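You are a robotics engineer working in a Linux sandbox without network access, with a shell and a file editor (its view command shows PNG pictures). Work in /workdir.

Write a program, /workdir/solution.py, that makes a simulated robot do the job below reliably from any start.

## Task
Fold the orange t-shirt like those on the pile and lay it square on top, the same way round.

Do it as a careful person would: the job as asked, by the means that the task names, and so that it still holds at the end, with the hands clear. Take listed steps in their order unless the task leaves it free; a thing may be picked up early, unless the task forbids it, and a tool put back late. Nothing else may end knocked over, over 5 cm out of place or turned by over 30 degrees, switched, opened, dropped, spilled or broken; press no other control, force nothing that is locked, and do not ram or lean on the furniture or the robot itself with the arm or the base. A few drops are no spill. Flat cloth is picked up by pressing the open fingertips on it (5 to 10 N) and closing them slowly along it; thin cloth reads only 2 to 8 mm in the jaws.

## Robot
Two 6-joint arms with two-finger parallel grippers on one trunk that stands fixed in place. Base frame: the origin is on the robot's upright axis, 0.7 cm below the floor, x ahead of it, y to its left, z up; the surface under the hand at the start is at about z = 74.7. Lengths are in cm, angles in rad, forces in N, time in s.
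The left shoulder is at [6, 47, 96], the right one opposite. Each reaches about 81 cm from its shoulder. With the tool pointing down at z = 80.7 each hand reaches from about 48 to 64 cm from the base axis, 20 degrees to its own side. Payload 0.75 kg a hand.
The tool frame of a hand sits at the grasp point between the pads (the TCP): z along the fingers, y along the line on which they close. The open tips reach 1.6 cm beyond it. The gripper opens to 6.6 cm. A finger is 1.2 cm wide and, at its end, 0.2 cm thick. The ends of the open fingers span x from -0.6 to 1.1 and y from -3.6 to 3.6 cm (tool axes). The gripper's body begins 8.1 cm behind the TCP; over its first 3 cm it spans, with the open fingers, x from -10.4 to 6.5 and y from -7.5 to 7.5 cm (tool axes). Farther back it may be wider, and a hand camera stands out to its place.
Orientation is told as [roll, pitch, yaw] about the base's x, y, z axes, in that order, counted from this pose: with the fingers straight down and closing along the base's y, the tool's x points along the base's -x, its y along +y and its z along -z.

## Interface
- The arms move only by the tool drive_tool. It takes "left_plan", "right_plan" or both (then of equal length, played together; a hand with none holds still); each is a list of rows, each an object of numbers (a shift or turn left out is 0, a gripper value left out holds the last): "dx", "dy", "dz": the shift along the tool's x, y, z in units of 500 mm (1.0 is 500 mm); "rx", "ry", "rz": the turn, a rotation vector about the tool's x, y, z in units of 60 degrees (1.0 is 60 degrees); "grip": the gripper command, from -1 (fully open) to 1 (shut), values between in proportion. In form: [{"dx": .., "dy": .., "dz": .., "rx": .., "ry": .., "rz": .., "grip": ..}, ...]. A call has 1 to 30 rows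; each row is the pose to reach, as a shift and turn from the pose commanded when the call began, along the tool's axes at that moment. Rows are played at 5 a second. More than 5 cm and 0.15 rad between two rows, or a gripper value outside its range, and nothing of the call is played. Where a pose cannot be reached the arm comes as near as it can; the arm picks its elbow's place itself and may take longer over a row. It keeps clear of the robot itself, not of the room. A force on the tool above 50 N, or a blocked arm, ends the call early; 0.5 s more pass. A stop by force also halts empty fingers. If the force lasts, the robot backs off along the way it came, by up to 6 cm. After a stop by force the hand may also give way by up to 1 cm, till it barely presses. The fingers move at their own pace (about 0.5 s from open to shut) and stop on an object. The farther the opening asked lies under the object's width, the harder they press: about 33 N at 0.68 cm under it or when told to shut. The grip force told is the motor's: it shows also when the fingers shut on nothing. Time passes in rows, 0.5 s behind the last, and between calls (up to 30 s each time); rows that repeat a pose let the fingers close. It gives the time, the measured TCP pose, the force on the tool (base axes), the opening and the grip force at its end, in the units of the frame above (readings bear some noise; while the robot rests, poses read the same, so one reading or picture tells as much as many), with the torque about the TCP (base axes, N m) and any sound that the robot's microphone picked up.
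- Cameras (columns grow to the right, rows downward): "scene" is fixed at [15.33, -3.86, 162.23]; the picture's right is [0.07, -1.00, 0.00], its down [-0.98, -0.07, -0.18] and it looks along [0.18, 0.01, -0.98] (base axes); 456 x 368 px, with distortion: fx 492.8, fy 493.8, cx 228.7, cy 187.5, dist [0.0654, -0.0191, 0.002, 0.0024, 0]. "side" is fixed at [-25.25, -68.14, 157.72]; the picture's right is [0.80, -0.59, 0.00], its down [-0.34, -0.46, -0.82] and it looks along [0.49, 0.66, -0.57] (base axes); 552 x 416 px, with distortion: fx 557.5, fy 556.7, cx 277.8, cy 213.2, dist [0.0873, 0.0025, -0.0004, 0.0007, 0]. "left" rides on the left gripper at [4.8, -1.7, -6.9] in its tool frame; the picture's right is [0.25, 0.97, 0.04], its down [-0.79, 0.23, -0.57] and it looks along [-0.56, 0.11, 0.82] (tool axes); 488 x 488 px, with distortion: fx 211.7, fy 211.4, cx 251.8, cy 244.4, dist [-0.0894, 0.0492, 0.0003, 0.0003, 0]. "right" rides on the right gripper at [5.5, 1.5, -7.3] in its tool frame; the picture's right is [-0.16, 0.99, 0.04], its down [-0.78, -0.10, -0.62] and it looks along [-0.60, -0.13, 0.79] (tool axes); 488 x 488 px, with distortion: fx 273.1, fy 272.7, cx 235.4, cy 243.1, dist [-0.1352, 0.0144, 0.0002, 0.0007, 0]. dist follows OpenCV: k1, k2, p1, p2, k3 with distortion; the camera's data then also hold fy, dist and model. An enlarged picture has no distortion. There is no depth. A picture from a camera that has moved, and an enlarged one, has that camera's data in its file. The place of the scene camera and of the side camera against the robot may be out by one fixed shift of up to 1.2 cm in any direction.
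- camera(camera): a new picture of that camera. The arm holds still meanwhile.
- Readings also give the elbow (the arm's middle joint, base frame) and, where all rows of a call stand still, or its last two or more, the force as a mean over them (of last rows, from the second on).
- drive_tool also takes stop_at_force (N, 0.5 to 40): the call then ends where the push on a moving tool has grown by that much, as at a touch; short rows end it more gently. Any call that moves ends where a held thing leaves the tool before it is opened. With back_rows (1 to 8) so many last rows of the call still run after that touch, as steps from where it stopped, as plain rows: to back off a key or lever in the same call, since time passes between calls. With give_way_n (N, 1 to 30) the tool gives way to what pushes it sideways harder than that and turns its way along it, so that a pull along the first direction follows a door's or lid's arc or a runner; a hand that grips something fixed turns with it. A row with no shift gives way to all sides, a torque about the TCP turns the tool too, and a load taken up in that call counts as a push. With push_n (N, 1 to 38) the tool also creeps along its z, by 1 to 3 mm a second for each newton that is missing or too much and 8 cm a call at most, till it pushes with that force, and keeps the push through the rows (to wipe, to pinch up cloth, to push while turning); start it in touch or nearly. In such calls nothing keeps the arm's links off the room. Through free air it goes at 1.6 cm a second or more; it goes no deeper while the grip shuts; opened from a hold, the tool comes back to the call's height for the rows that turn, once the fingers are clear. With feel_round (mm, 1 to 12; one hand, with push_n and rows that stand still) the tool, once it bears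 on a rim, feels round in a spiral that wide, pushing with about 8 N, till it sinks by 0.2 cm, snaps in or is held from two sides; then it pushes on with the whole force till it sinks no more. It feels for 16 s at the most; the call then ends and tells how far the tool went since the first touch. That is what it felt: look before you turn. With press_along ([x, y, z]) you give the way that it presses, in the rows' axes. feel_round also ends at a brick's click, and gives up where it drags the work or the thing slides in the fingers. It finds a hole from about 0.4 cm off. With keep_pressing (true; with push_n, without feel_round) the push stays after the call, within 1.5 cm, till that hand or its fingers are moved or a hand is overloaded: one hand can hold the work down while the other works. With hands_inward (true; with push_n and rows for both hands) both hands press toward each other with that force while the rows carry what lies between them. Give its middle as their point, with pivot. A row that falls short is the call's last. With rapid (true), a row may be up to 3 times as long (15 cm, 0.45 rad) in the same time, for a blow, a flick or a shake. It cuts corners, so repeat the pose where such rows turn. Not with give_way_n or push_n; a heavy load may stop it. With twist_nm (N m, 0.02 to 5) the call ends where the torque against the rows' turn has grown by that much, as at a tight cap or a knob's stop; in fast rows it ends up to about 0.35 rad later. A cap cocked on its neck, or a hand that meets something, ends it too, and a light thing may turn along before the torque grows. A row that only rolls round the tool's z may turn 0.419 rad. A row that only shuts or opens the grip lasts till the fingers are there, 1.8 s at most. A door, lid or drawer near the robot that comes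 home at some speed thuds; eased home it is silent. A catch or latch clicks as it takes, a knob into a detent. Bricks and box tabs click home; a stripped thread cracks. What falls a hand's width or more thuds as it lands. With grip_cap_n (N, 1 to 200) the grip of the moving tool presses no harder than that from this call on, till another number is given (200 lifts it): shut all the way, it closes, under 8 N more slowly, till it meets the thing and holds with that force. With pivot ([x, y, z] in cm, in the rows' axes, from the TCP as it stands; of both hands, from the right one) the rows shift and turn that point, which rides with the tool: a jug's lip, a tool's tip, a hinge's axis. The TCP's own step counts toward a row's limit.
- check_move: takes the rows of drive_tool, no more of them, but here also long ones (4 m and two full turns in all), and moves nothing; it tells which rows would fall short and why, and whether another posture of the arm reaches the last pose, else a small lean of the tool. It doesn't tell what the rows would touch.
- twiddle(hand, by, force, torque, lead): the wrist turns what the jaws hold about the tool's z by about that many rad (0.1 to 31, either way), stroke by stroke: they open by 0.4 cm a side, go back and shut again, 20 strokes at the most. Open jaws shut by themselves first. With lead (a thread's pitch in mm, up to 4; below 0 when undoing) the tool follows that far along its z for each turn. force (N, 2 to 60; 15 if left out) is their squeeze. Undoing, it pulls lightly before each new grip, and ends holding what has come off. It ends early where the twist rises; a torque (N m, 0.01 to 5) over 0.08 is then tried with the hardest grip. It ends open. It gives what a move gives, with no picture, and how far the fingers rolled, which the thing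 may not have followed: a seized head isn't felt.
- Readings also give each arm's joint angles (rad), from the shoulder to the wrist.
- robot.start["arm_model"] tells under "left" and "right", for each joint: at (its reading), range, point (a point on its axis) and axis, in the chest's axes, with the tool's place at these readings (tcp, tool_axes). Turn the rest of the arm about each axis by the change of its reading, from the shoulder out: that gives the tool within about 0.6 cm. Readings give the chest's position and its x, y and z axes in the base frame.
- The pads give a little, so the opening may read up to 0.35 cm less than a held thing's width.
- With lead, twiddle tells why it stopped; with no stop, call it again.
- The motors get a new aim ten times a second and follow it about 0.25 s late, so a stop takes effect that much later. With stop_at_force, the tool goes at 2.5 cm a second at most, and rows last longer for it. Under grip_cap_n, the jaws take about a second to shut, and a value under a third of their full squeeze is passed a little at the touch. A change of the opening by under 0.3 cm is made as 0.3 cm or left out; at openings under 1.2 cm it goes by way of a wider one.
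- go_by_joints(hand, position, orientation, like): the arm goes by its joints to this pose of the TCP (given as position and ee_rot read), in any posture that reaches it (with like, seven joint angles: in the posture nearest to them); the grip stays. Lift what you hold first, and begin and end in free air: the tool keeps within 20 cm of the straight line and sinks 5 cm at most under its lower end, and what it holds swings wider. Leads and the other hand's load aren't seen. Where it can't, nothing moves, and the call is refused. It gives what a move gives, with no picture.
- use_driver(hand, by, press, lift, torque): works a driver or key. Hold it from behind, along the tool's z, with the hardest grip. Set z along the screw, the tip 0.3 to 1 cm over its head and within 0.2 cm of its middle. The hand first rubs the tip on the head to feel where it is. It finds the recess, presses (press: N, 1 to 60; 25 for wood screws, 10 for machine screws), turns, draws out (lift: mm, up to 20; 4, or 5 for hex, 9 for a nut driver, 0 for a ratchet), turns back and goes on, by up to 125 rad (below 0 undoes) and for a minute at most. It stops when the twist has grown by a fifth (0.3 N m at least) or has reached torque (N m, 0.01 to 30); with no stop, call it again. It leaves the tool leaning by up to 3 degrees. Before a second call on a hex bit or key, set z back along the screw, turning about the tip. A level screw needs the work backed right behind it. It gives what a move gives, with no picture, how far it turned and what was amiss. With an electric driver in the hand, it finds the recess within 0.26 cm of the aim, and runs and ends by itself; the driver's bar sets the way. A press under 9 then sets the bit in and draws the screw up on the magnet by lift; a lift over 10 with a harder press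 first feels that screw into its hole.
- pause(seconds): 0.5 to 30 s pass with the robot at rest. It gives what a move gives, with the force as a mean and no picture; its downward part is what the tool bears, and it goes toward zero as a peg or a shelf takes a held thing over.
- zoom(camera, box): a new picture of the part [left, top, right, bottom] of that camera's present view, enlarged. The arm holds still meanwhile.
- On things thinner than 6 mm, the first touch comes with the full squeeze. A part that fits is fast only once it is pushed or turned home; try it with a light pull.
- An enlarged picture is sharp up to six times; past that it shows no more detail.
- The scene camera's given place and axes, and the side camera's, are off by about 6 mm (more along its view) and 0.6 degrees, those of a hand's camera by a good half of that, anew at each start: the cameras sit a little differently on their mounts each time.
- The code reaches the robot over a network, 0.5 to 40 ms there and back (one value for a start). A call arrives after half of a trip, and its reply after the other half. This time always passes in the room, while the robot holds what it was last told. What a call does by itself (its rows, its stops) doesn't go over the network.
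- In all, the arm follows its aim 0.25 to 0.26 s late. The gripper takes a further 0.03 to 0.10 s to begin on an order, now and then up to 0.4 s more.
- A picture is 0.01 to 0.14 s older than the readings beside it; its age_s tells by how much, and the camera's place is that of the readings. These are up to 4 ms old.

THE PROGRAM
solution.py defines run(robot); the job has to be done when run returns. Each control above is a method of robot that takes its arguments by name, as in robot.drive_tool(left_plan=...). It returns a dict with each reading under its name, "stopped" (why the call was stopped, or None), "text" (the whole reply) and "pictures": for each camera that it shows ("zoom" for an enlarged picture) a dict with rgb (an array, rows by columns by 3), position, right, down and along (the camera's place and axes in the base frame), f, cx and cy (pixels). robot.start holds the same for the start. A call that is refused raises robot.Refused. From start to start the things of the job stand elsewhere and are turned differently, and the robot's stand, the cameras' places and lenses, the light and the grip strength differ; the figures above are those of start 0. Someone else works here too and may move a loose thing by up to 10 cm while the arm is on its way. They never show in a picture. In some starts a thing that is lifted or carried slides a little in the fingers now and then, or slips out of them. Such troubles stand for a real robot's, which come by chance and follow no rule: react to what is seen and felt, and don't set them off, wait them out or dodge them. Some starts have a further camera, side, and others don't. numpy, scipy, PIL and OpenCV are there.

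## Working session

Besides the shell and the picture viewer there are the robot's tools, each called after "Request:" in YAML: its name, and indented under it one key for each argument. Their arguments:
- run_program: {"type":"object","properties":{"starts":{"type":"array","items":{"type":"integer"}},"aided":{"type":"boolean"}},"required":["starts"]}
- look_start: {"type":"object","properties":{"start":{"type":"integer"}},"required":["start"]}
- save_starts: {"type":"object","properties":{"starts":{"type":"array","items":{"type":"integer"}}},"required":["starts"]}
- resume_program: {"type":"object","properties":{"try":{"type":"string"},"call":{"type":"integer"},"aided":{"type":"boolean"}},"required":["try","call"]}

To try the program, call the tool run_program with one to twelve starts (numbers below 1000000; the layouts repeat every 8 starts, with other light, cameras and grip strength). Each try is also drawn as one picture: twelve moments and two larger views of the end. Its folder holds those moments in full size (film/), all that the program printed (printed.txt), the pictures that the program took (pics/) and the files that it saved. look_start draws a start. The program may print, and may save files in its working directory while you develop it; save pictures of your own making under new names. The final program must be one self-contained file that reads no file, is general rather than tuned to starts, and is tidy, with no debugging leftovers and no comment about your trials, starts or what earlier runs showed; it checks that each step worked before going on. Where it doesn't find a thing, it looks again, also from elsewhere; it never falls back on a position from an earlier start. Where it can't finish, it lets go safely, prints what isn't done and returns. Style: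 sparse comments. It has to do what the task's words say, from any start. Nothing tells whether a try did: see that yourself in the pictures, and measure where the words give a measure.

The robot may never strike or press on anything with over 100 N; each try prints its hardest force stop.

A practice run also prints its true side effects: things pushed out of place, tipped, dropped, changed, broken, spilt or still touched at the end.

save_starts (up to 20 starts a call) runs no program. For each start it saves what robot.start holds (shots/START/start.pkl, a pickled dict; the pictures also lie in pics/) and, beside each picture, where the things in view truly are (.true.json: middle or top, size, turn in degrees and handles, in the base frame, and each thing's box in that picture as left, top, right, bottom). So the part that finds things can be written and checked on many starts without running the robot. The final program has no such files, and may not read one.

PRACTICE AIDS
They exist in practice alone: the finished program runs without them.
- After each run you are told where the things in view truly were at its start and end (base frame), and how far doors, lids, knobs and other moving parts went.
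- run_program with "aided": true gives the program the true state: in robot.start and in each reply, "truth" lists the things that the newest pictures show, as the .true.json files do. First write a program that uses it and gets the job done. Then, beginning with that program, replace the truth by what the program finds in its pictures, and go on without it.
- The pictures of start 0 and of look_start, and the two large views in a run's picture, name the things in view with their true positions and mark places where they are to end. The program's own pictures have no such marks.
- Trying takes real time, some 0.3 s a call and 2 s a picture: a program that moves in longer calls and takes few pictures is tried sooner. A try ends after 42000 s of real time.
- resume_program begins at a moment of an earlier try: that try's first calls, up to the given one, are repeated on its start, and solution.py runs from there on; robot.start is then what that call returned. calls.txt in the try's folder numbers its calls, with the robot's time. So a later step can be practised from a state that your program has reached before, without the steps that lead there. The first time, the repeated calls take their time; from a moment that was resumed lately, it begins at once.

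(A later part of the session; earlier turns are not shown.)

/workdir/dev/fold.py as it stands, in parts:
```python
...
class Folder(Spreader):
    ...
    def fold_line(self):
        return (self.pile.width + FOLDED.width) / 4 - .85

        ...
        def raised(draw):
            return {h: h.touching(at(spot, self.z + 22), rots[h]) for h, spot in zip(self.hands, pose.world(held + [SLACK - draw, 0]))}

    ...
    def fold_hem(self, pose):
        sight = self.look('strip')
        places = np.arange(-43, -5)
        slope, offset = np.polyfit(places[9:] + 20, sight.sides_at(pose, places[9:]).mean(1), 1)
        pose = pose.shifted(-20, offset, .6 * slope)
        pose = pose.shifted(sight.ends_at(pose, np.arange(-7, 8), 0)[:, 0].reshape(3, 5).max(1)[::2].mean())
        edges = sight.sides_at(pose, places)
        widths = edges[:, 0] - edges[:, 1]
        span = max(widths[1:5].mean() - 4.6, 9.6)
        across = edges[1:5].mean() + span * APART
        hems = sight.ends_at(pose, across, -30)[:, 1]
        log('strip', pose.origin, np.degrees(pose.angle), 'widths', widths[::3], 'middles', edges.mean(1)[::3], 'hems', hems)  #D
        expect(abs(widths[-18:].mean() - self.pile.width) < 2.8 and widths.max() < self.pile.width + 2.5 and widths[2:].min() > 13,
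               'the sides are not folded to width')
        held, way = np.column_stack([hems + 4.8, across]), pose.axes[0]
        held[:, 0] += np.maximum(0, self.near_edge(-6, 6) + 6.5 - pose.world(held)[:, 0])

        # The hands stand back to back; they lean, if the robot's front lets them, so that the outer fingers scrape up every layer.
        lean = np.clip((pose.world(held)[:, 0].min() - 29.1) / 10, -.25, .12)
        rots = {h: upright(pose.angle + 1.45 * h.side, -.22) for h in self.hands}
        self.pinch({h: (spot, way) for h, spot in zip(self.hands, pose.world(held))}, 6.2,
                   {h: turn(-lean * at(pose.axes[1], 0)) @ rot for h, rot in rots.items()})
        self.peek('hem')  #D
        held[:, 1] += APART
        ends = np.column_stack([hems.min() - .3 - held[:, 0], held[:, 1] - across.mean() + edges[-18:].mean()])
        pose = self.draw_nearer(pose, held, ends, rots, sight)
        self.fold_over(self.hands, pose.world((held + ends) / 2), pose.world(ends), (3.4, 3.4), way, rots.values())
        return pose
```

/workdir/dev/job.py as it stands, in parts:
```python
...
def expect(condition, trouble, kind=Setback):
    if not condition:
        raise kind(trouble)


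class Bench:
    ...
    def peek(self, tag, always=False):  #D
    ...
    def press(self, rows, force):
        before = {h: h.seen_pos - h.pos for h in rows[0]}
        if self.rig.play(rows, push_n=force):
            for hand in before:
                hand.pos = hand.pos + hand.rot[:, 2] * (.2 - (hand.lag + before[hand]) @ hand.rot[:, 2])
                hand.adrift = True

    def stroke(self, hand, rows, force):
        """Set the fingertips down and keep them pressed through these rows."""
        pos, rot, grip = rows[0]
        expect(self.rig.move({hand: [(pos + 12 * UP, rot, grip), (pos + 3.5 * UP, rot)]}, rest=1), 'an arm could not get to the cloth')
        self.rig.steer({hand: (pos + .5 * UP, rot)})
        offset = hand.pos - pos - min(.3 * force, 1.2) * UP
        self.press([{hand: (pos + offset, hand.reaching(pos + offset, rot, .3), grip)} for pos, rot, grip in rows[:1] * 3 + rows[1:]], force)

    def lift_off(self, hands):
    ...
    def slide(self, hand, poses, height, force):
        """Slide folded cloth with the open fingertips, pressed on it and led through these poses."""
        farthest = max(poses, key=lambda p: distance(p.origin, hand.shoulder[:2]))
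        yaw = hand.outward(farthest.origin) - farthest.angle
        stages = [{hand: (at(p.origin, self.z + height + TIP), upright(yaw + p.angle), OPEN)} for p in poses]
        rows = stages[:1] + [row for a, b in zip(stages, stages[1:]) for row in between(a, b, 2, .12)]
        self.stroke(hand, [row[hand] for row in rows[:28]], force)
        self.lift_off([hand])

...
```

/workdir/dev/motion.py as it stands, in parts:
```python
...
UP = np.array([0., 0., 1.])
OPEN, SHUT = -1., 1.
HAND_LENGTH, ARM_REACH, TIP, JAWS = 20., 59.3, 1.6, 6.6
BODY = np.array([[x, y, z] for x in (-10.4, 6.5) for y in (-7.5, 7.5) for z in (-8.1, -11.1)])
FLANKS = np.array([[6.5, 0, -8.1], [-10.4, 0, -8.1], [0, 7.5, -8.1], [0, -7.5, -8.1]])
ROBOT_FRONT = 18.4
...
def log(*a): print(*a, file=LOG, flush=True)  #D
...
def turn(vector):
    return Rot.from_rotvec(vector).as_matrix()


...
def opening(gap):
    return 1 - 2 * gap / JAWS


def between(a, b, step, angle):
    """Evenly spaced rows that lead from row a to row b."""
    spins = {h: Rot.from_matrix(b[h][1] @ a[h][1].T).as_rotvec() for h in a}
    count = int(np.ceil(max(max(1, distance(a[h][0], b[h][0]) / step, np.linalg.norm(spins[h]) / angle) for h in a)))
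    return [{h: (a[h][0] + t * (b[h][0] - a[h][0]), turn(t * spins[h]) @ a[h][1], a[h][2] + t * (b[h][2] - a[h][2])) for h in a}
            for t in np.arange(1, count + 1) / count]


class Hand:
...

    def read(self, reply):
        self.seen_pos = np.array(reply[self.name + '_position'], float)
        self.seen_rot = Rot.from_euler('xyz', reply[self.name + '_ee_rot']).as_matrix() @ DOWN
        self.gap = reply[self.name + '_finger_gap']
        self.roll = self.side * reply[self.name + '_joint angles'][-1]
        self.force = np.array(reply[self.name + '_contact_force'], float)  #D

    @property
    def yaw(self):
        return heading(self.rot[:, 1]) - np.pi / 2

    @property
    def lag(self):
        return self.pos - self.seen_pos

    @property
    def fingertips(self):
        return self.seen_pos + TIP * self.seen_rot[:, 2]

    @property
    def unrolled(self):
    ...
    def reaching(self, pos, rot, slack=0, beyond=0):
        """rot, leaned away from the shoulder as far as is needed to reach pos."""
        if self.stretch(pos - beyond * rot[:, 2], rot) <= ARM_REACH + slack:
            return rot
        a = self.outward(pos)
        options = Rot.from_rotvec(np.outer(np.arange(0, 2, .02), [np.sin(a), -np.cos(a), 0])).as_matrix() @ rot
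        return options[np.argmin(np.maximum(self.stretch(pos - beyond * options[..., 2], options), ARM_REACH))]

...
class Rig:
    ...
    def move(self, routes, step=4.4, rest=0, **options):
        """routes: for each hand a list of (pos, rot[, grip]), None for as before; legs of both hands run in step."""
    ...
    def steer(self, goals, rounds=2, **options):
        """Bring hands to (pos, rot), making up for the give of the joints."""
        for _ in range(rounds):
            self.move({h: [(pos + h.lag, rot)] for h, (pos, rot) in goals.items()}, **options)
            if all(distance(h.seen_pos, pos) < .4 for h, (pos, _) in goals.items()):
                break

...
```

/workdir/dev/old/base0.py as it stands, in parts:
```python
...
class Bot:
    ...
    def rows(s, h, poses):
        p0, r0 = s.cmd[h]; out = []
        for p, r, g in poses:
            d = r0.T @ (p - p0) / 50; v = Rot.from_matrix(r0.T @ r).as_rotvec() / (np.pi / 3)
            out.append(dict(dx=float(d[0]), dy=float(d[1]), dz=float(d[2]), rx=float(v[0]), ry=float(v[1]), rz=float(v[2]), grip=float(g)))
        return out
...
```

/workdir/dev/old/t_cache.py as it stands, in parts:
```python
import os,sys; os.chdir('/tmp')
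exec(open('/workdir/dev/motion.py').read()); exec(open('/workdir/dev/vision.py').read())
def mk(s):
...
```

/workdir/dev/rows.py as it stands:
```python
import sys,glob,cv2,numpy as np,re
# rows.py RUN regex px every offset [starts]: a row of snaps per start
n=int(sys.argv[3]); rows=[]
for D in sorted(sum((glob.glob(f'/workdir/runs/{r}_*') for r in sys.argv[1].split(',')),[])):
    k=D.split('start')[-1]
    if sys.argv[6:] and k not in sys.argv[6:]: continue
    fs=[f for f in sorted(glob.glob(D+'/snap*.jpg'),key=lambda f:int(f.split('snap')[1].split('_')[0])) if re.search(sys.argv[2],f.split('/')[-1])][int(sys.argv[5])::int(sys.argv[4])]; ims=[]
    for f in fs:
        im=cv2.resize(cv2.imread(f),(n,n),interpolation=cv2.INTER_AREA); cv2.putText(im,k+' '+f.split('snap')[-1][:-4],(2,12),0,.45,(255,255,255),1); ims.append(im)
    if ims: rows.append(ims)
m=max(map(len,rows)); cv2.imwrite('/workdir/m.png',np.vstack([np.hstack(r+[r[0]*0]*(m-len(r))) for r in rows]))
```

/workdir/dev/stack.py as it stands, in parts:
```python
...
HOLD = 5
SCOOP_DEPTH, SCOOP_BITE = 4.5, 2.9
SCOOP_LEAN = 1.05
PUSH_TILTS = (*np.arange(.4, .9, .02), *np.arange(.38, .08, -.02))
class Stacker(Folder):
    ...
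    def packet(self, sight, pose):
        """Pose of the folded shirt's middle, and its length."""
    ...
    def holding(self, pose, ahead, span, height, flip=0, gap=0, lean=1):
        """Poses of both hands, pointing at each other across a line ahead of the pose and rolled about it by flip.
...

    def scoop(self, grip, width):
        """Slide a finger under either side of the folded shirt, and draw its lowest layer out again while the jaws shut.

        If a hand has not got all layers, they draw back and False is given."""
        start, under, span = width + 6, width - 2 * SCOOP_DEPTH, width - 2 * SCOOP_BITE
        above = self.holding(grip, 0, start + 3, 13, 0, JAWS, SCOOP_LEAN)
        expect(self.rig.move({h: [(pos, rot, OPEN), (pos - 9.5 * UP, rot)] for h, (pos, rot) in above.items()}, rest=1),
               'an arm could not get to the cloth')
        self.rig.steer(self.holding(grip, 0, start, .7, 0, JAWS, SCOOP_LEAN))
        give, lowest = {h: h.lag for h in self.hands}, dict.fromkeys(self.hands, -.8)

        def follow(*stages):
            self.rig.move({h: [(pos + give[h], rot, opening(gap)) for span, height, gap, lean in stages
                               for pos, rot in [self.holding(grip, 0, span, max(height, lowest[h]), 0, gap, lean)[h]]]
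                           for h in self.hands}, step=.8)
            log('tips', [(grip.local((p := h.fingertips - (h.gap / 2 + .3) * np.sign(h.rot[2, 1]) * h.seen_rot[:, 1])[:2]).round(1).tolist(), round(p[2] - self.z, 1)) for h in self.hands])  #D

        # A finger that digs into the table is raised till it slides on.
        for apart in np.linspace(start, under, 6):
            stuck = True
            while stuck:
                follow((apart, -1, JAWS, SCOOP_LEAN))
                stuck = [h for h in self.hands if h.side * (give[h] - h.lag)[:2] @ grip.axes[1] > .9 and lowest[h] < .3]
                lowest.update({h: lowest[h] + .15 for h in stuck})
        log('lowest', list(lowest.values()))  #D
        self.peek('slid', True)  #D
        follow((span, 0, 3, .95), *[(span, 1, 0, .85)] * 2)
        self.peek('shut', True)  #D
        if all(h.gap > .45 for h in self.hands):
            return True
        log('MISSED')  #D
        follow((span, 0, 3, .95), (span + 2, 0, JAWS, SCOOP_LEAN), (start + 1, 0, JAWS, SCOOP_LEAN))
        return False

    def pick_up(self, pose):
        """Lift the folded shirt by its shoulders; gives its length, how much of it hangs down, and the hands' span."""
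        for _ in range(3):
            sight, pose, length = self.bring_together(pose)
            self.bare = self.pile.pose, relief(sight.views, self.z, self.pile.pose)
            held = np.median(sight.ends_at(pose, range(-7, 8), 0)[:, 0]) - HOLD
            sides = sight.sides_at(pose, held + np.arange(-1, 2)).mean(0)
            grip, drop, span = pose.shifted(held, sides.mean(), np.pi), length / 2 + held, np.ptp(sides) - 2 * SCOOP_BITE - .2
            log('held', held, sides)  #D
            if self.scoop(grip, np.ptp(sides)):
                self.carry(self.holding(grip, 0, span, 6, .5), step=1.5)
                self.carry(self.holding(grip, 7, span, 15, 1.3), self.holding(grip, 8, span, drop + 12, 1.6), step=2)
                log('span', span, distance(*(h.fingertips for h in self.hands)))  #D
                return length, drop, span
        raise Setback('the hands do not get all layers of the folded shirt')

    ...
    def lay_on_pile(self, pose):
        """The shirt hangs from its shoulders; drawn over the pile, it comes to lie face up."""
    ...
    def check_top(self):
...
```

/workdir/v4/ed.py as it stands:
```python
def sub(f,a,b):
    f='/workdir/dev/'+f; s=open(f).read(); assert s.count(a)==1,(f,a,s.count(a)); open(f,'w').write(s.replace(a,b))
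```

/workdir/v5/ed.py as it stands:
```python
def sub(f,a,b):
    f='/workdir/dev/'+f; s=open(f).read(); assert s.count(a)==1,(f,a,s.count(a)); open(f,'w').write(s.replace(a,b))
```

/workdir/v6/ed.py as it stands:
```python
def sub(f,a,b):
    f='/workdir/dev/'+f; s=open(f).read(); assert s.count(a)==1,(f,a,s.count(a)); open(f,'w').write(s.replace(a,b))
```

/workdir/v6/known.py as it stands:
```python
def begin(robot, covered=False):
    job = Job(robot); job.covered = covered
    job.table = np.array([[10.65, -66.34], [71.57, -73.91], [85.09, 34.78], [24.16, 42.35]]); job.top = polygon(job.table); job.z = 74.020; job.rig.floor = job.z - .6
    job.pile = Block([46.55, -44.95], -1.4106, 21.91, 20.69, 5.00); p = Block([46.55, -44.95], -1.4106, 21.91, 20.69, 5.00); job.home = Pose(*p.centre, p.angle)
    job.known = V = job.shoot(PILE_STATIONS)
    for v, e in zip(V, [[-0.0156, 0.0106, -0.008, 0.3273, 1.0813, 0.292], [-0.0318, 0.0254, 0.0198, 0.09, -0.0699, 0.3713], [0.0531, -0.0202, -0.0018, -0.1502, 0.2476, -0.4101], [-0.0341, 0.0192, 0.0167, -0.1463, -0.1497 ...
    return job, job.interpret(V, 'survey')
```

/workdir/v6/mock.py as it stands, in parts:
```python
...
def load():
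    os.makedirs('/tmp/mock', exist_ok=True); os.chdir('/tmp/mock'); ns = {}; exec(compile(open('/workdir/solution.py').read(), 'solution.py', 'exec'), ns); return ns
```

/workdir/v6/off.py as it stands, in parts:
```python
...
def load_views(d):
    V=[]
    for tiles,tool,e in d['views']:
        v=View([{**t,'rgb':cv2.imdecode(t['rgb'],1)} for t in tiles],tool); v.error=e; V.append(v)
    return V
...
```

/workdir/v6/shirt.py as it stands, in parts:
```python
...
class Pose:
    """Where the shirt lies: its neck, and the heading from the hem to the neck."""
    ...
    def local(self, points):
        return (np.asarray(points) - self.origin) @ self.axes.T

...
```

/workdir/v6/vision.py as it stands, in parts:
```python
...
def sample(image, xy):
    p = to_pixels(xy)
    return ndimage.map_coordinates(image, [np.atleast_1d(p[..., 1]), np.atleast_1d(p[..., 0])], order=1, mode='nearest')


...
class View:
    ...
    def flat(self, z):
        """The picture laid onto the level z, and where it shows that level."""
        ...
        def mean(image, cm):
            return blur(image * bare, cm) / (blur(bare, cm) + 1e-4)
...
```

View /workdir/m.png

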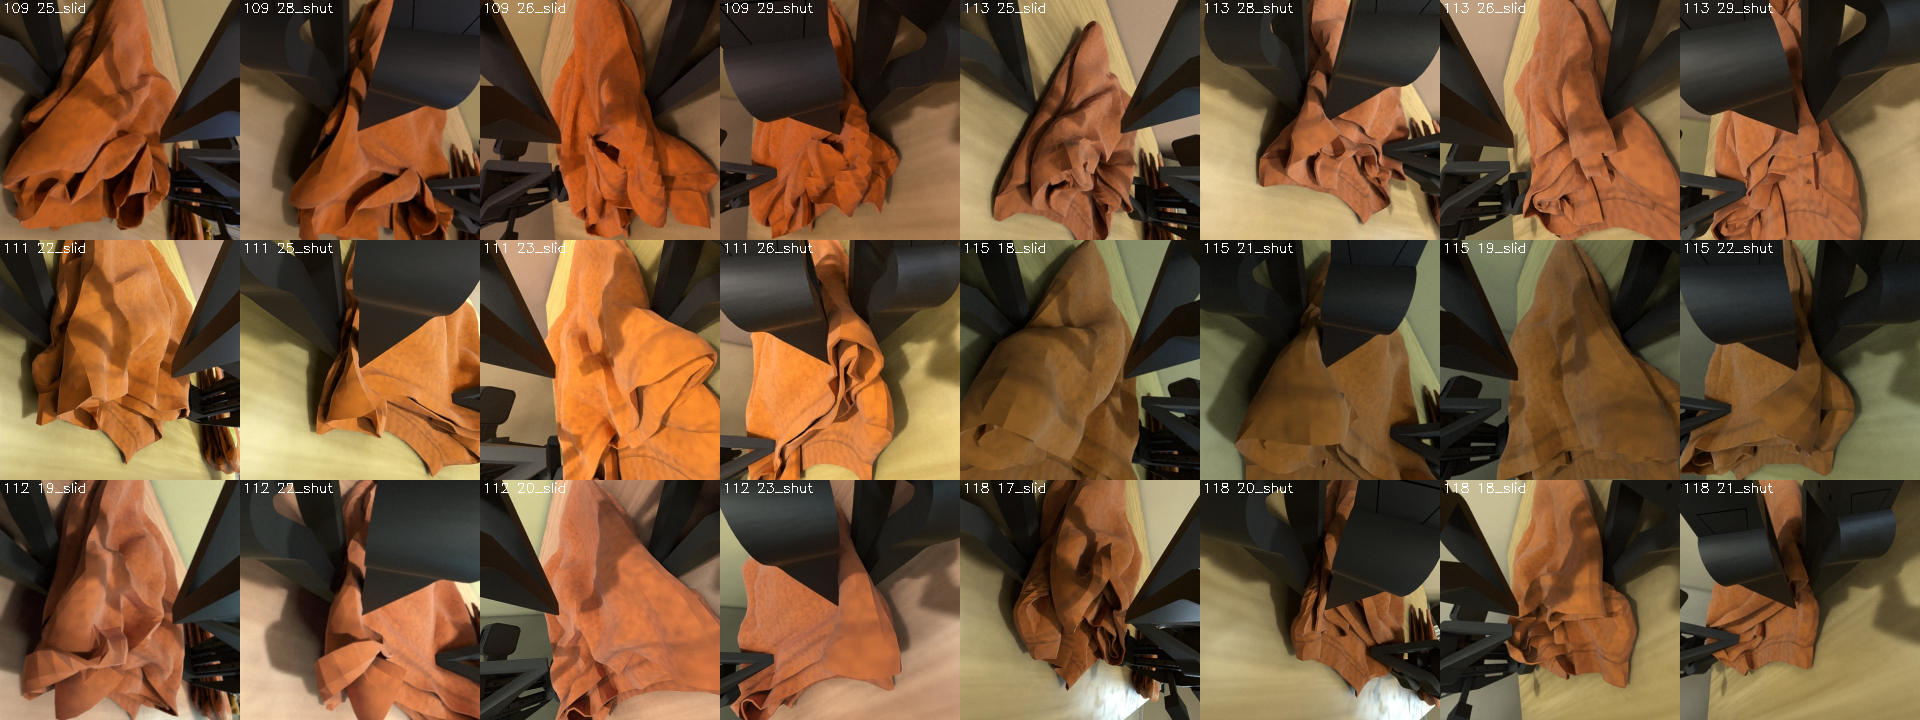

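```bash
cd /workdir/dev; cat > t_cov.py <<'EOF'
exec(open('/workdir/dev/off.py').read())
R=[]
for f in sorted(glob.glob('/workdir/runs/0[34]*/look01_survey.pkl')):
    if re.search('/04[2-7]_',f): continue
    d=pickle.load(open(f,'rb')); d['views']=d['views'][:1]; v=load_views(d)[0]
    seen=v.flat(d['z']+6)[1]*1.; t=d['table']; near=np.interp([-5,-32],t[[0,3],1],t[[0,3],0]).max(); x=max(near+12.5,40)
    R.append([sample(seen,np.array([x+dx,y])+np.array(p)).min()>.5 for p in ([[-8,-13],[-3,-13],[-8,13],[-3,13],[2,0]],[[-13,-13],[13,-13],[-13,13],[13,13]]) for dx,y in ((0,-16),(0,-13),(0,-10),(0,-6),(0,0))])
    if len(R)%8==0: print(t.round().tolist())
print(len(R),np.mean(R,0))
EOF
python3 t_cov.py; grep -B8 "SETBACK row 4" ../runs/049*start117/log.txt | cut -c1-200; grep -B8 "SETBACK an arm" ../runs/049*start111/log.txt | cut -c1-260;  grep -B3 "! stopped" ../runs/049*start113/log.txt | cut -c1-160 | head -40
```

```text
[[10.0, -68.0], [71.0, -75.0], [84.0, 35.0], [23.0, 43.0]]
[[22.0, -57.0], [70.0, -57.0], [70.0, 52.0], [21.0, 51.0]]
[[12.0, -67.0], [72.0, -74.0], [85.0, 35.0], [24.0, 42.0]]
[[14.0, -66.0], [72.0, -71.0], [81.0, 40.0], [22.0, 45.0]]
[[15.0, -66.0], [74.0, -70.0], [81.0, 40.0], [22.0, 44.0]]
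[[15.0, -66.0], [74.0, -71.0], [82.0, 40.0], [23.0, 45.0]]
[[11.0, -67.0], [72.0, -75.0], [86.0, 35.0], [24.0, 42.0]]
[[11.0, -67.0], [72.0, -75.0], [86.0, 35.0], [24.0, 43.0]]
68 [0.68 0.84 0.91 0.93 0.97 0.51 0.62 0.75 0.79 0.82]
  r t390.4 (1s) cmd [ 36. -46. 119.] err [ 0.4  0.1 -0.6] F [7.6 0.7 5.1] gap 6.59 
pile [ 53.24 -40.86] 3 [21.55 19.55  4.96]
LOOK 15 packet area 471 [[65.1, -4.9, 75.8], [63.9, 7.7, 74.6], [57.2, 4.3, 74.6], [45.7, -4.1, 75.5]] [65.2, 2.2, 74.0] 0.28 real 4008
 slabs [[53.5, -41.6], [53.6, -41.2], [54.2, -40.0]]
packet [53.87  2.08] -2.424081868115766 size 23.4 20.8 fill 0.97 [[12.0, 12.3, 11.7, 11.1, 11.1, 11.2, 11.7, 11.4], [-10.9, -11.2, -11.3, -11.4, -11.5, -11.6, -11.5, -11.5]] [[11.0, 10.6, 10.4, 10.2, 
tow [54.2   2.06] -2 to [52. 22.] -90 spot [-7.    0.21] 17
  l t395.7 (3s) cmd [47.2  2.6 81.2] err [-0.4  0.6 -1.1] F [-10.8  11.3   1.7] gap 6.59 
  l t396.4 (6s) cmd [47.6  1.9 79.3] err [-0.2  0.6 -0.8] F [-4.5  5.   1.4] gap 6.59 
SETBACK row 4 steps farther than a row can; nothing moved
DO loosen
pinch left [47.57 -0.32] 132 [ -6. -36. -81.]
  l t43.1 (15s) cmd [52.4  1.6 78.9] err [ 0.2 -0.1  0.6] F [ 3.1 -2.5  3.3] gap 5.70 
  l t44.1 (16s) cmd [50.1  1.6 75. ] err [0.7 0.1 0.7] F [ 5.1 -1.5  4.1] gap 5.70 
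  l t44.8 (18s) cmd [49.7  1.4 74.9] err [1.2 0.3 0.8] F [ 9.4 -4.6  5.9] gap 5.69 
  l t47.3 (65s) cmd [46.9  1.1 74.7] err [ 1.9 -0.1  1.1] F [ 9. -5.  8.] gap 0.16 {'push_n': 6}
  l t49.0 (40s) cmd [46.6  1.2 84.2] err [-0. -0. -0.] F [-4.1  3.5 -0.8] gap 0.00 
  ! stopped in row 3 (left hand): the held thing left the tool; the commanded pose is now the measured one ['stopped in row 3 (left hand): the held thing left the tool; the commanded pose is now the measured one']
SETBACK an arm could not follow
  r t12.9 (1s) cmd [ 36. -46. 119.] err [ 0.8 -0.2 -0.4] F [7.2 0.2 5.6] gap 6.61 
  l t26.8 (7s) cmd [49.6 32.4 80. ] err [-0.5 -0.  -0.1] F [ 0.5 -1.   2.4] gap 6.61 
  l t29.0 (2s) cmd [49.2 32.4 76.6] err [-0. -0. -0.] F [-0.3  1.1  2.8] gap 6.58 {'stop_at_force': 6}
  ! stopped in row 8 (left hand): the force on the tool changed by as much as was asked; the commanded pose now lies on the row's line, as far along as the tool
--
tips [([0.0, 11.4], np.float64(0.3)), ([0.2, -11.2], np.float64(-0.2))]
  l t557.0 (1s) cmd [35.2 33.2 79.2] err [-0. -0. -0.] F [ 0.2 -0.8  2.6] gap 6.50 
  r t557.0 (1s) cmd [35.9 12.4 78.6] err [-0. -0. -0.] F [ 4.2  6.7 -1. ] gap 6.52 
  ! stopped in row 2 (left hand): the force on the tool passed its limit at 54 N (the readings are from after the stop); the commanded pose is now the measured 
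tips [([0.0, 11.4], np.float64(0.3)), ([0.9, -10.1], np.float64(-0.2))]
  l t558.5 (13s) cmd [35.2 33.2 79.2] err [-0. -0. -0.] F [-0.7 -2.2  2.4] gap 6.52 
  r t558.5 (13s) cmd [35.6 13.9 79.3] err [-0. -0. -0.] F [ 2.6  4.8 -0.6] gap 6.55 
  ! stopped in row 5 (left hand): the force on the tool passed its limit at 62 N (the readings are from after the stop); the commanded pose is now the measured 
tips [([0.0, 11.4], np.float64(0.3)), ([0.6, -8.6], np.float64(0.4))]
  l t560.1 (27s) cmd [35.6 33.  79.2] err [-0. -0. -0.] F [ 1.  -1.2 -0.4] gap 6.52 
  r t560.1 (27s) cmd [35.7 14.9 79.6] err [-0. -0. -0.] F [ 3.4  6.7 -1.9] gap 6.55 
  ! stopped in row 6 (left hand): the force on the tool passed its limit at 59 N (the readings are from after the stop); the commanded pose is now the measured 
tips [([0.4, 11.2], np.float64(0.3)), ([0.8, -7.5], np.float64(0.7))]
  l t562.2 (41s) cmd [36.9 32.  79.1] err [-0. -0. -0.] F [-2.5  6.9  5.2] gap 6.50 
  r t562.2 (41s) cmd [35.7 17.  79.6] err [-0. -0. -0.] F [ 4.6  7.1 -2.8] gap 6.55 
  ! stopped in row 8 (left hand): the force on the tool passed its limit at 59 N (the readings are from after the stop); the commanded pose is now the measured 
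tips [([1.7, 10.3], np.float64(0.3)), ([0.8, -5.4], np.float64(0.7))]
  l t564.3 (50s) cmd [37.6 31.3 79.2] err [-0. -0. -0.] F [ 0.  -0.7  1. ] gap 6.55 
  r t564.3 (50s) cmd [35.8 18.5 79.7] err [-0. -0. -0.] F [ 3.9  5.8 -2.2] gap 6.55 
  ! stopped in row 9 (left hand): the force on the tool passed its limit at 55 N (the readings are from after the stop); the commanded pose is now the measured 
```

```bash
cd /workdir/dev; for k in 119 114; do grep -v " 1[12][0-9]\.. \?\] err" ../runs/049*start$k/log.txt | grep -B9 "SETBACK a hand" | cut -c1-150 | head -36; done; for r in 041 048 049; do echo $r; grep -h -A9 "^pinch" ../runs/$r*/log.txt | grep "push_n': 6" | sed 's/.*gap //' | awk '{n++; if($1<.1)a++; else if($1<.2)b++; else if($1<.3)c++; else d++} END{print n,a/n,b/n,c/n,d/n}'; done
```

```text
  l t44.4 (18s) cmd [52.8  2.  78.9] err [0.2 0.1 0.5] F [ 2.2 -0.8  2.3] gap 5.70 
  l t45.3 (23s) cmd [50.6  1.6 75.1] err [0.6 0.2 0.7] F [ 2.7 -1.6  2.3] gap 5.68 
  l t47.9 (70s) cmd [47.8  1.2 74.9] err [ 1.8 -0.2  0.8] F [ 7.5 -3.5  6.8] gap 0.00 {'push_n': 6}
  l t49.6 (47s) cmd [47.8  1.  84.6] err [-0.   0.4 -2.2] F [ 0.2  0.8 -3.5] gap 4.53 
pinch left [46.91  0.87] 138 [ -6. -36. -78.]
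  l t51.4 (33s) cmd [51.6  3.  78.9] err [ 0.1 -0.3  0. ] F [ 1.8 -1.5  2.8] gap 5.59 
  l t52.1 (5s) cmd [49.5  3.  75.6] err [ 0.6 -0.1  0.1] F [ 1.4 -1.2  3.8] gap 5.59 
  l t52.9 (15s) cmd [49.   2.8 75.5] err [1.1 0.1 0.2] F [ 9.9 -4.7  3.1] gap 5.59 
  l t55.4 (56s) cmd [46.2  2.4 75.3] err [ 1.9 -0.6  0.4] F [ 8.5 -3.8  6.8] gap 0.00 {'push_n': 6}
SETBACK a hand has no hold of the cloth
--
  l t75.1 (19s) cmd [48.   0.1 76.7] err [ 0.   0.5 -1.1] F [1.1 0.6 5.9] gap 5.66 
  l t75.9 (18s) cmd [47.6 -0.3 76.8] err [ 0.4  0.9 -1.2] F [ 6.8 -2.6  3.5] gap 5.61 
  l t78.4 (64s) cmd [44.8 -0.6 76.6] err [ 2.6  1.4 -1.1] F [10.2 -1.2  4.8] gap 0.00 {'push_n': 6}
  l t80.2 (52s) cmd [44.8 -0.5 86.8] err [-0.5  0.  -3.9] F [-1.9  2.  -3.2] gap 4.53 
pinch left [43.67 -0.15] 136 [ -5. -29. -82.]
  l t81.9 (39s) cmd [48.5  1.5 79.1] err [-0.3 -0.3 -1.9] F [ 2.3 -1.1  1.4] gap 5.66 
  l t82.7 (9s) cmd [46.8  1.7 77.7] err [ 0.4  0.1 -2.1] F [11.3 -7.1  0. ] gap 5.70 
  l t83.4 (17s) cmd [46.1  1.2 77.8] err [ 1.   0.6 -2.2] F [12.6 -7.2 -0.4] gap 5.73 
  l t85.9 (59s) cmd [43.3  1.  77.6] err [ 2.8  0.9 -2.1] F [ 9.6 -0.6  4. ] gap 0.00 {'push_n': 6}
SETBACK a hand has no hold of the cloth
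--
  l t106.0 (10s) cmd [45.7 -1.5 79.2] err [-0.2  0.2 -0.9] F [-0.6 -1.2  3.2] gap 5.70 
  l t106.8 (13s) cmd [43.9 -1.8 76.8] err [-0.1  0.3 -1. ] F [ 3.8 -4.5  1.6] gap 5.68 
  l t109.3 (56s) cmd [41.1 -2.  76.6] err [ 1.2 -0.1 -1. ] F [ 9.5 -6.2  7.4] gap 0.00 {'push_n': 6}
  l t111.0 (41s) cmd [41.1 -2.1 86.4] err [-0.5  0.4 -4. ] F [ 1.   0.4 -3.6] gap 4.49 
pinch left [39.58 -1.65] 137 [ -5. -22. -84.]
  l t112.8 (23s) cmd [44.5 -0.4 79.2] err [-0.5 -0.4 -1.9] F [ 2.  -1.8  2.3] gap 5.59 
  l t113.5 (8s) cmd [42.9 -0.1 77.8] err [ 0.4  0.1 -2.2] F [ 8.  -7.9  1.8] gap 5.61 
  l t114.3 (13s) cmd [42.1 -0.6 78.1] err [ 0.8  0.6 -2.5] F [10.7 -7.9 -0.3] gap 5.63 
  l t116.8 (47s) cmd [39.3 -0.8 77.9] err [ 1.1 -0.5 -2.3] F [ 7.9 -4.5  7.2] gap 0.00 {'push_n': 6}
SETBACK a hand has no hold of the cloth
  l t65.7 (20s) cmd [58.3  9.1 76.9] err [-0.   0.3 -0.8] F [ 2.5 -1.5  2.7] gap 5.58 
  l t66.4 (21s) cmd [58.1  8.7 76.9] err [ 0.   0.4 -0.7] F [0.6 1.2 2.6] gap 5.58 
  l t68.9 (65s) cmd [55.7  7.3 76.6] err [ 2.5  1.9 -1.2] F [9.1 3.3 4.8] gap 0.00 {'push_n': 6}
  l t70.6 (43s) cmd [55.7  7.1 86.3] err [-0.4 -0.  -4.2] F [-0.6  0.  -3.6] gap 4.46 
pinch left [54.51  6.49] 177 [ -5. -31. -58.]
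  l t72.3 (30s) cmd [58.2 10.  79.4] err [ 0.2 -0.3 -1.6] F [ 1.1 -0.5  2.1] gap 5.55 
  l t73.1 (8s) cmd [56.3  9.4 77.7] err [ 0.9  0.5 -2. ] F [11.6 -5.   1.8] gap 5.61 
  l t73.8 (17s) cmd [55.6  8.5 78.1] err [ 1.1  1.2 -2.3] F [11.5 -2.7 -1.2] gap 5.61 
  l t76.3 (67s) cmd [53.2  7.2 77.8] err [ 2.4  1.1 -2.4] F [2.  5.4 5.7] gap 0.00 {'push_n': 6}
SETBACK a hand has no hold of the cloth
041
363 0.0688705 0.0606061 0.476584 0.393939
048
224 0.0535714 0.0267857 0.513393 0.40625
049
207 0.0434783 0.0289855 0.516908 0.410628
```

```bash
cd /workdir/dev; cat > /tmp/e2.py <<'EOF'
from ed import sub
s=open('stack.py').read()
i=s.index("    def scoop(self, grip, width):"); j=s.index("    def pick_up(self, pose):")
s=s[:i]+'''    def scoop(self, grip, width):
        """Work a finger under either side of the folded shirt and shut the jaws.

        If a hand has not got all layers, they draw back and False is given."""
        start, under, span = width + 5, width - 2 * SCOOP_DEPTH, width - 2 * SCOOP_BITE
        above = self.holding(grip, 0, start + 3, 13, 0, JAWS, SCOOP_LEAN)
        expect(self.rig.move({h: [(pos, rot, OPEN), (pos - 9.5 * UP, rot)] for h, (pos, rot) in above.items()}, rest=1),
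               'an arm could not get to the cloth')
        self.rig.steer(self.holding(grip, 0, start, .8, 0, JAWS, SCOOP_LEAN))
        give = {h: h.lag for h in self.hands}

        def stage(span, height=0, gap=JAWS, lean=SCOOP_LEAN, rock=0):
            return {h: (pos + give[h], rot @ turn(h.side * rock * UP), opening(gap))
                    for h, (pos, rot) in self.holding(grip, 0, span, height, 0, gap, lean).items()}

        def follow(*stages, **options):
            self.rig.move({h: [stage[h] for stage in stages] for h in self.hands}, step=.8, **options)
            log('tips', [(grip.local(h.lower_tip[:2]).round(1).tolist(), round(float(h.lower_tip[2] - self.z), 2), round(h.roll, 2)) for h in self.hands])  #D
        follow(stage(start, -.8))
        for hand in self.hands:
            give[hand][2] += hand.lower_tip[2] - self.z - .2

        # Rocking lets the cloth climb the fingers instead of being pushed along; a finger that digs into the table is raised.
        rocks = ROCK * np.array([1, -1, 1, -1, 0])
        spans = np.linspace(start, under, 6)
        for last, apart in zip(spans, spans[1:]):
            follow(*(stage(s, rock=rock) for s, rock in zip(np.linspace(last, apart, len(rocks)), rocks)), rapid=True)
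            for _ in range(4):
                stuck = [h for h in self.hands if abs(grip.local(h.lower_tip[:2])[1]) > apart / 2 + .9]
                if not stuck:
                    break
                for hand in stuck:
                    give[hand][2] += .15
                follow(stage(apart))
            if apart < width: self.peek('slid', True)  #D
        follow(stage(span, .2, 3, .95), *[stage(span, 1.2, 0, .85)] * 2)
        self.peek('shut', True)  #D
        if all(h.gap > .45 for h in self.hands):
            return True
        log('MISSED')  #D
        follow(stage(span, .2, 3, .95), stage(span + 2, .2), stage(start + 2, .2))
        return False

'''+s[j:]
s=s.replace("SCOOP_DEPTH, SCOOP_BITE = 4.5, 2.9\n","SCOOP_DEPTH, SCOOP_BITE = 3.8, 2.9\nROCK = .44\n")
open('stack.py','w').write(s)
sub('motion.py','''    @property
    def unrolled(self):''','''    @property
    def lower_tip(self):
        return self.fingertips - np.copysign(self.gap / 2 + .3, self.seen_rot[2, 1]) * self.seen_rot[:, 1]

    @property
    def unrolled(self):''')
sub('job.py','''        self.press([{hand: (pos + offset, hand.reaching(pos + offset, rot, .3), grip)} for pos, rot, grip in rows[:1] * 3 + rows[1:]], force)
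''','''        path = [{hand: (hand.pos, hand.rot, hand.grip)}]
        for pos, rot, grip in rows[:1] * 2 + rows:
            path += between(path[-1], {hand: (pos + offset, hand.reaching(pos + offset, rot, .3), grip)}, 4.9, .148)
        self.press(path[:30], force)
''')
sub('job.py',"[row[hand] for row in rows[:28]]","[row[hand] for row in rows]")
sub('fold.py',"FOLDED.width) / 4 - .85","FOLDED.width) / 4 - .6")
sub('fold.py',"hems.min() - .3 - held[:, 0]","hems.min() + .6 - held[:, 0]")
EOF
PYTHONPATH=. python3 /tmp/e2.py; python3 mkknown.py 049 109 23
cat > exp.py <<'EOF'
def main(robot):
    job, sight = begin(robot); L, R = job.hands; rig = job.rig; z = job.z
    job.bring_together = lambda pose: (sight, *job.packet(sight, pose))
    job.lay_on_pile(Pose(40, 22, np.pi))
    job.check_top()
EOF
./build.sh motion vision scene shirt job unfold fold stack main; (timeout 400 python3 t_full.py 1 2>&1 | tail -30); tail -3 /tmp/mock/log.txt | cut -c1-200;  grep "^tips\|SETB" /tmp/mock/log.txt; ./build.sh motion vision scene shirt job unfold fold stack main known shim exp
```

```text
1662 ../solution.py
layout 1
  r t476.9 (0s) cmd [ 30. -45. 112.] err [-0. -0.  0.] F [0. 0. 0.] gap 6.60 
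 snap end [] [49, 39, 0] [6.6, 6.6]
real 82.08847165107727
tips [([-0.0, 12.0], -0.54, np.float64(-1.4)), ([0.0, -12.0], -0.54, np.float64(0.57))]
tips [([0.0, 10.7], -0.54, np.float64(-1.4)), ([0.0, -10.7], -0.54, np.float64(0.52))]
tips [([0.0, 9.4], -0.54, np.float64(-1.4)), ([0.0, -9.4], -0.54, np.float64(0.46))]
tips [([0.0, 8.2], -0.54, np.float64(-1.39)), ([0.0, -8.2], -0.54, np.float64(0.39))]
tips [([0.0, 6.9], -0.54, np.float64(-1.39)), ([0.0, -6.9], -0.54, np.float64(0.32))]
tips [([0.0, 5.7], -0.54, np.float64(-1.38)), ([0.0, -5.7], -0.54, np.float64(0.24))]
tips [([0.0, 6.8], 0.23, np.float64(-1.29)), ([-0.0, -6.8], 0.23, np.float64(-0.12))]
1695 ../solution.py
```

```bash
cd /workdir/dev; cat > /tmp/e3.py <<'EOF'
from ed import sub
sub('motion.py','''BODY = np.array([[x, y, z] for x in (-10.4, 6.5) for y in (-7.5, 7.5) for z in (-8.1, -11.1)])
''','''BODY = np.array([[x, side * y, z] for x, y in ((-10.4, 2.5), (6.5, 2.5), (-2, 7.5), (2, 7.5)) for side in (1, -1) for z in (-8.1, -11.1)])
''')
EOF
PYTHONPATH=. python3 /tmp/e3.py; ./build.sh motion vision scene shirt job unfold fold stack main known shim exp; sed -n '548,556p' ../runs/049_start109/calls.txt | cut -c1-100
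```

```text
1695 ../solution.py
548 596.2 s drive_tool
549 598.2 s drive_tool
550 602.5 s drive_tool
551 603.3 s go_by_joints
552 603.3 s zoom
553 603.3 s zoom
554 603.4 s zoom
555 603.4 s zoom
556 605.3 s drive_tool
```

Request:
resume_program:
  try: "049_start109"
  call: 551
  aided: true

```text
start 109: the program ran to its end; ended at 698 s after 140 calls; force stops 0; side effects: tee pile was pushed out of place; picture: runs/050_start109/film.png
truly, at the start (base frame, cm): orange t-shirt middle [46.9, 9.9, 76.9], its own corners (two of the hem, then the upper outer ends) [[41.6, 13.6, 74.0], [47.7, 13.1, 75.9], [52.3, 3.9, 73.9], [41.3, 17.0, 73.9]], the middle of its top edge [58.8, 10.7, 74.0], 20% lying open; folded orange t-shirt middle [53.8, -19.8, 78.7]; folded orange t-shirt middle [53.7, -20.4, 76.7]; folded orange t-shirt middle [54.3, -19.7, 74.8]
truly, at the end (base frame, cm): orange t-shirt middle [39.4, -16.5, 80.6], its own corners (two of the hem, then the upper outer ends) [[49.4, -17.4, 81.2], [50.2, -22.6, 80.8], [36.7, -12.8, 79.2], [38.7, -6.4, 80.1]], the middle of its top edge [48.9, -20.1, 82.0], 24% lying open; folded orange t-shirt middle [40.2, -17.1, 78.2]; folded orange t-shirt middle [40.6, -17.3, 76.3]; folded orange t-shirt middle [41.4, -16.4, 74.6]
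^^^^^^^^^^^^^^^^^^^^^^^^^
  File "solution.py", line 788, in expect
    raise kind(trouble)
<run_path>.Setback: the print does not lie as on the pile
```

```bash
cd /workdir/dev; grep -A200 "^held" ../runs/050*/log.txt | grep -v "^ snap" | cut -c1-170 | head -50; grep "^ true\|^over\|^CHECK\|^real" ../runs/050*/log.txt; cat > three.sh <<'EOF'
#!/bin/bash
for i in 0 1 2; do python3 rows.py $1 "$2" $3 3 $i ${@:4}; cp ../m.png /tmp/r$i.png; done
python3 -c "
import cv2,numpy as np
cv2.imwrite('/workdir/m.png',np.vstack([cv2.imread('/tmp/r%d.png'%i) for i in range(3)]))"
EOF
chmod +x three.sh; ./three.sh 050 'slid|shut|lain|left' 230
```

```text
held 6.199999999999999 [  9.63 -10.23]
  l t622.1 (6s) cmd [33.1 37.2 81.3] err [-0.2 -0.1 -0.2] F [-1.5 -0.5  2.8] gap 6.59 
  r t622.1 (6s) cmd [34.4 10.2 81.3] err [-0.2 -0.6 -1.1] F [-4.4 -6.8  4.3] gap 6.59 
  l t622.8 (1s) cmd [33.4 35.8 78.8] err [-0.3  0.  -0.2] F [-3.7  1.2  3.6] gap 6.59 
  r t622.8 (1s) cmd [34.5 12.3 79.7] err [-0.2 -0.7 -1.3] F [-5.1 -7.2  3. ] gap 6.59 
  l t624.0 (1s) cmd [33.5 35.7 77.2] err [-0.4  0.1 -0.1] F [-5.2  2.5  8.8] gap 6.52 
  r t624.0 (1s) cmd [34.6 12.4 78.3] err [-0.1 -0.7 -1.3] F [-4.6 -5.9  4.1] gap 6.59 
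tips [([-0.2, 12.5], -0.57, -1.38), ([0.0, -12.5], -0.78, 0.5)]
  l t627.1 (2s) cmd [33.6 34.4 77.2] err [-0.7  0.2 -0.1] F [-7.3  7.5 11. ] gap 6.52 {'rapid': True}
  r t627.1 (3s) cmd [34.5 13.7 78.1] err [-0.  -0.8 -1.3] F [-4.8 -8.3  3.8] gap 6.59 {'rapid': True}
tips [([-0.5, 11.3], -0.56, -1.37), ([0.1, -11.3], -1.0, 0.43)]
  l t630.2 (32s) cmd [33.6 33.2 77.2] err [-1.   0.3 -0.1] F [-10.4  11.2  13.9] gap 6.48 {'rapid': True}
  r t630.2 (32s) cmd [34.5 14.9 78.1] err [ 0.  -0.8 -1.4] F [-5.1 -7.1  5.5] gap 6.59 {'rapid': True}
tips [([-0.8, 10.2], -0.58, -1.38), ([0.2, -10.0], -1.08, 0.35)]
  l t633.5 (40s) cmd [33.7 31.9 77.2] err [-1.   0.2 -0.1] F [-9.6  9.4 13.2] gap 6.48 {'rapid': True}
  r t633.5 (40s) cmd [34.4 16.2 78.1] err [-0.1 -0.8 -1.5] F [-5.3 -7.8  6. ] gap 6.59 {'rapid': True}
tips [([-0.8, 8.8], -0.57, -1.37), ([0.1, -8.8], -1.12, 0.27)]
  l t636.9 (40s) cmd [33.7 30.6 77.2] err [-1.   0.3 -0.1] F [-10.3  13.5  16.7] gap 6.48 {'rapid': True}
  r t636.9 (40s) cmd [34.3 17.4 78.1] err [-0.  -0.8 -1.5] F [-4.3 -8.2  5.4] gap 6.59 {'rapid': True}
tips [([-0.8, 7.7], -0.56, -1.38), ([0.1, -7.6], -1.15, 0.17)]
  l t640.5 (48s) cmd [33.8 29.4 77.2] err [-0.9  0.7 -0.1] F [-12.7  15.5  19.6] gap 6.48 {'rapid': True}
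  r t640.5 (48s) cmd [34.3 18.7 78.1] err [-0.  -0.8 -1.5] F [-5.4 -9.6  5. ] gap 6.59 {'rapid': True}
tips [([-0.7, 6.8], -0.56, -1.37), ([0.1, -6.3], -1.18, 0.07)]
  l t642.9 (44s) cmd [33.7 31.7 75.8] err [-0.2 -0.3 -0.4] F [ 2.6 -2.6 -0.3] gap 0.68 
  r t642.9 (44s) cmd [34.4 16.4 76.7] err [-0.5 -0.3 -1.6] F [0.  0.8 1.1] gap 0.83 
tips [([0.0, 7.0], -0.02, -1.3), ([-0.2, -6.9], -0.36, -0.29)]
  l t644.4 (30s) cmd [33.5 31.8 80.9] err [-0.5 -0.4 -0.7] F [ 2.7 -4.  -5.2] gap 0.68 
  r t644.4 (30s) cmd [34.3 15.6 80.9] err [-1.4 -0.  -2.5] F [ 4.3 12.2 -6.1] gap 0.76 
  l t647.8 (57s) cmd [ 41.1  32.3 104.8] err [-0.5 -0.5 -1.4] F [-0.2 -2.7 -4. ] gap 0.65 
  r t647.8 (57s) cmd [ 41.9  15.8 104.8] err [-1.5  1.  -4. ] F [-1.5  2.9 -3.5] gap 0.72 
span 13.866666666666667 12.460216696756472
  l t651.9 (64s) cmd [ 27.4  -8.5 102.9] err [-0.6  0.1 -0.8] F [-2.   0.7  0.5] gap 0.65 
  r t651.9 (64s) cmd [ 27.2 -25.  102.9] err [-0.5  0.7 -0.5] F [ 3.8  8.7 -0.9] gap 0.72 
  l t653.6 (33s) cmd [27.9 -8.6 94.6] err [-0.9 -0.4 -0.1] F [ 2.1 -7.4  2.4] gap 0.65 
  r t653.6 (33s) cmd [ 27.7 -25.7  94.3] err [-0.7  0.5  0. ] F [-1.6  7.1  1.8] gap 0.72 
  l t654.6 (21s) cmd [28.2 -8.1 94. ] err [-0.9 -0.5 -0. ] F [ 1.2 -8.4  4. ] gap 0.65 
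  r t654.6 (21s) cmd [ 27.9 -25.6  93.9] err [-0.6  0.5 -0.1] F [-0.2  6.4  1.6] gap 0.72 
  l t656.3 (47s) cmd [36.1 -8.1 94. ] err [-1.5 -0.4 -0.8] F [-4.1  0.6  1.1] gap 0.68 
  r t656.3 (47s) cmd [ 35.6 -25.5  94. ] err [-1.4  0.9 -0.6] F [-6.7  6.7 -1.6] gap 0.72 
  l t658.0 (51s) cmd [42.7 -8.4 89.8] err [-1.5 -0.8 -0.9] F [-6.7  2.7  1.2] gap 0.68 
  r t658.0 (51s) cmd [ 42.4 -26.   89.6] err [-1.4  1.1 -0.6] F [-6.8  4.   0.5] gap 0.72 
  l t660.0 (66s) cmd [45.7 -8.  82.8] err [-1.8 -0.9 -0.8] F [-6.5  2.3  3.5] gap 0.68 
  r t660.0 (66s) cmd [ 45.5 -26.2  82.4] err [-1.6  1.5 -0.7] F [-6.8  5.5  2.1] gap 0.72 
  l t660.7 (24s) cmd [46.  -7.9 82.6] err [-2.  -1.1 -0.6] F [-6.7  0.6  2.6] gap 0.68 
  r t660.7 (24s) cmd [ 45.7 -26.6  82.5] err [-1.7  1.7 -0.6] F [-7.9  6.5  1.2] gap 0.72 
LOOK 20 lain area 43 [[48.2, -15.7, 82.2], [50.5, -20.7, 81.6], [36.1, -16.1, 79.5], [36.9, -8.2, 80.7]] [48.4, -18.3, 83.7] 0.22 real 4154
 slabs [[40.2, -17.1], [40.6, -17.3], [41.4, -16.4]]
 true [[-10.7, 7.8], [-6.8, -12.0], [9.7, -8.7], [7.7, 8.9]] pile [[-9.1, 9.0], [-8.8, -9.7], [9.1, -9.6], [11.5, 8.8]] neck [ 8.21 -1.11] thick 7.0
overhang [[0.7, 1.1, 1.6, -1.7], [2.8, 3.5, 2.5, -0.6], [0.5, -0.6, -0.5, -0.1], [0.6, 1.3, 1.2, 0.7]] lime [[-3.3, -3.7]]
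  l t664.6 (98s) cmd [ 34.1  -8.5 101.9] err [-0.3 -0.4 -2. ] F [  5.  -10.5  -0.3] gap 0.65 
 true [[-10.7, 7.8], [-6.8, -12.0], [9.7, -8.7], [7.7, 8.9]] pile [[-9.1, 9.0], [-8.8, -9.7], [9.1, -9.6], [11.5, 8.8]] neck [ 8.21 -1.11] thick 7.0
overhang [[0.7, 1.1, 1.6, -1.7], [2.8, 3.5, 2.5, -0.6], [0.5, -0.6, -0.5, -0.1], [0.6, 1.3, 1.2, 0.7]] lime [[-3.3, -3.7]]
 true [[-11.2, -7.4], [7.3, -9.2], [8.6, 8.8], [-9.7, 11.7]] pile [[-8.9, 9.0], [-8.9, -9.6], [9.0, -9.6], [11.5, 8.8]] neck [ 7.12 -1.72] thick 6.1
overhang [[3.3, 3.6, 2.1, 0.7], [0.2, 0.5, 1.4, 2.6], [-1.2, -0.6, -0.5, -0.1], [0.6, 1.3, 1.2, 0.6]] lime []
 true [[-11.0, -7.5], [8.3, -10.8], [11.2, 6.2], [-8.6, 11.3]] pile [[-9.0, 9.0], [-8.9, -9.7], [9.1, -9.6], [11.6, 8.9]] neck [ 8.73 -2.91] thick 3.7
overhang [[2.2, 2.6, 1.3, 0.5], [-0.1, 0.3, 1.5, 2.3], [-0.8, -0.8, -0.3, 0.1], [0.4, -1.4, -2.6, -0.8]] lime []
CHECK 2.587055402953057 None 2.0999999999999996 4.8
real 4724.872706890106
```

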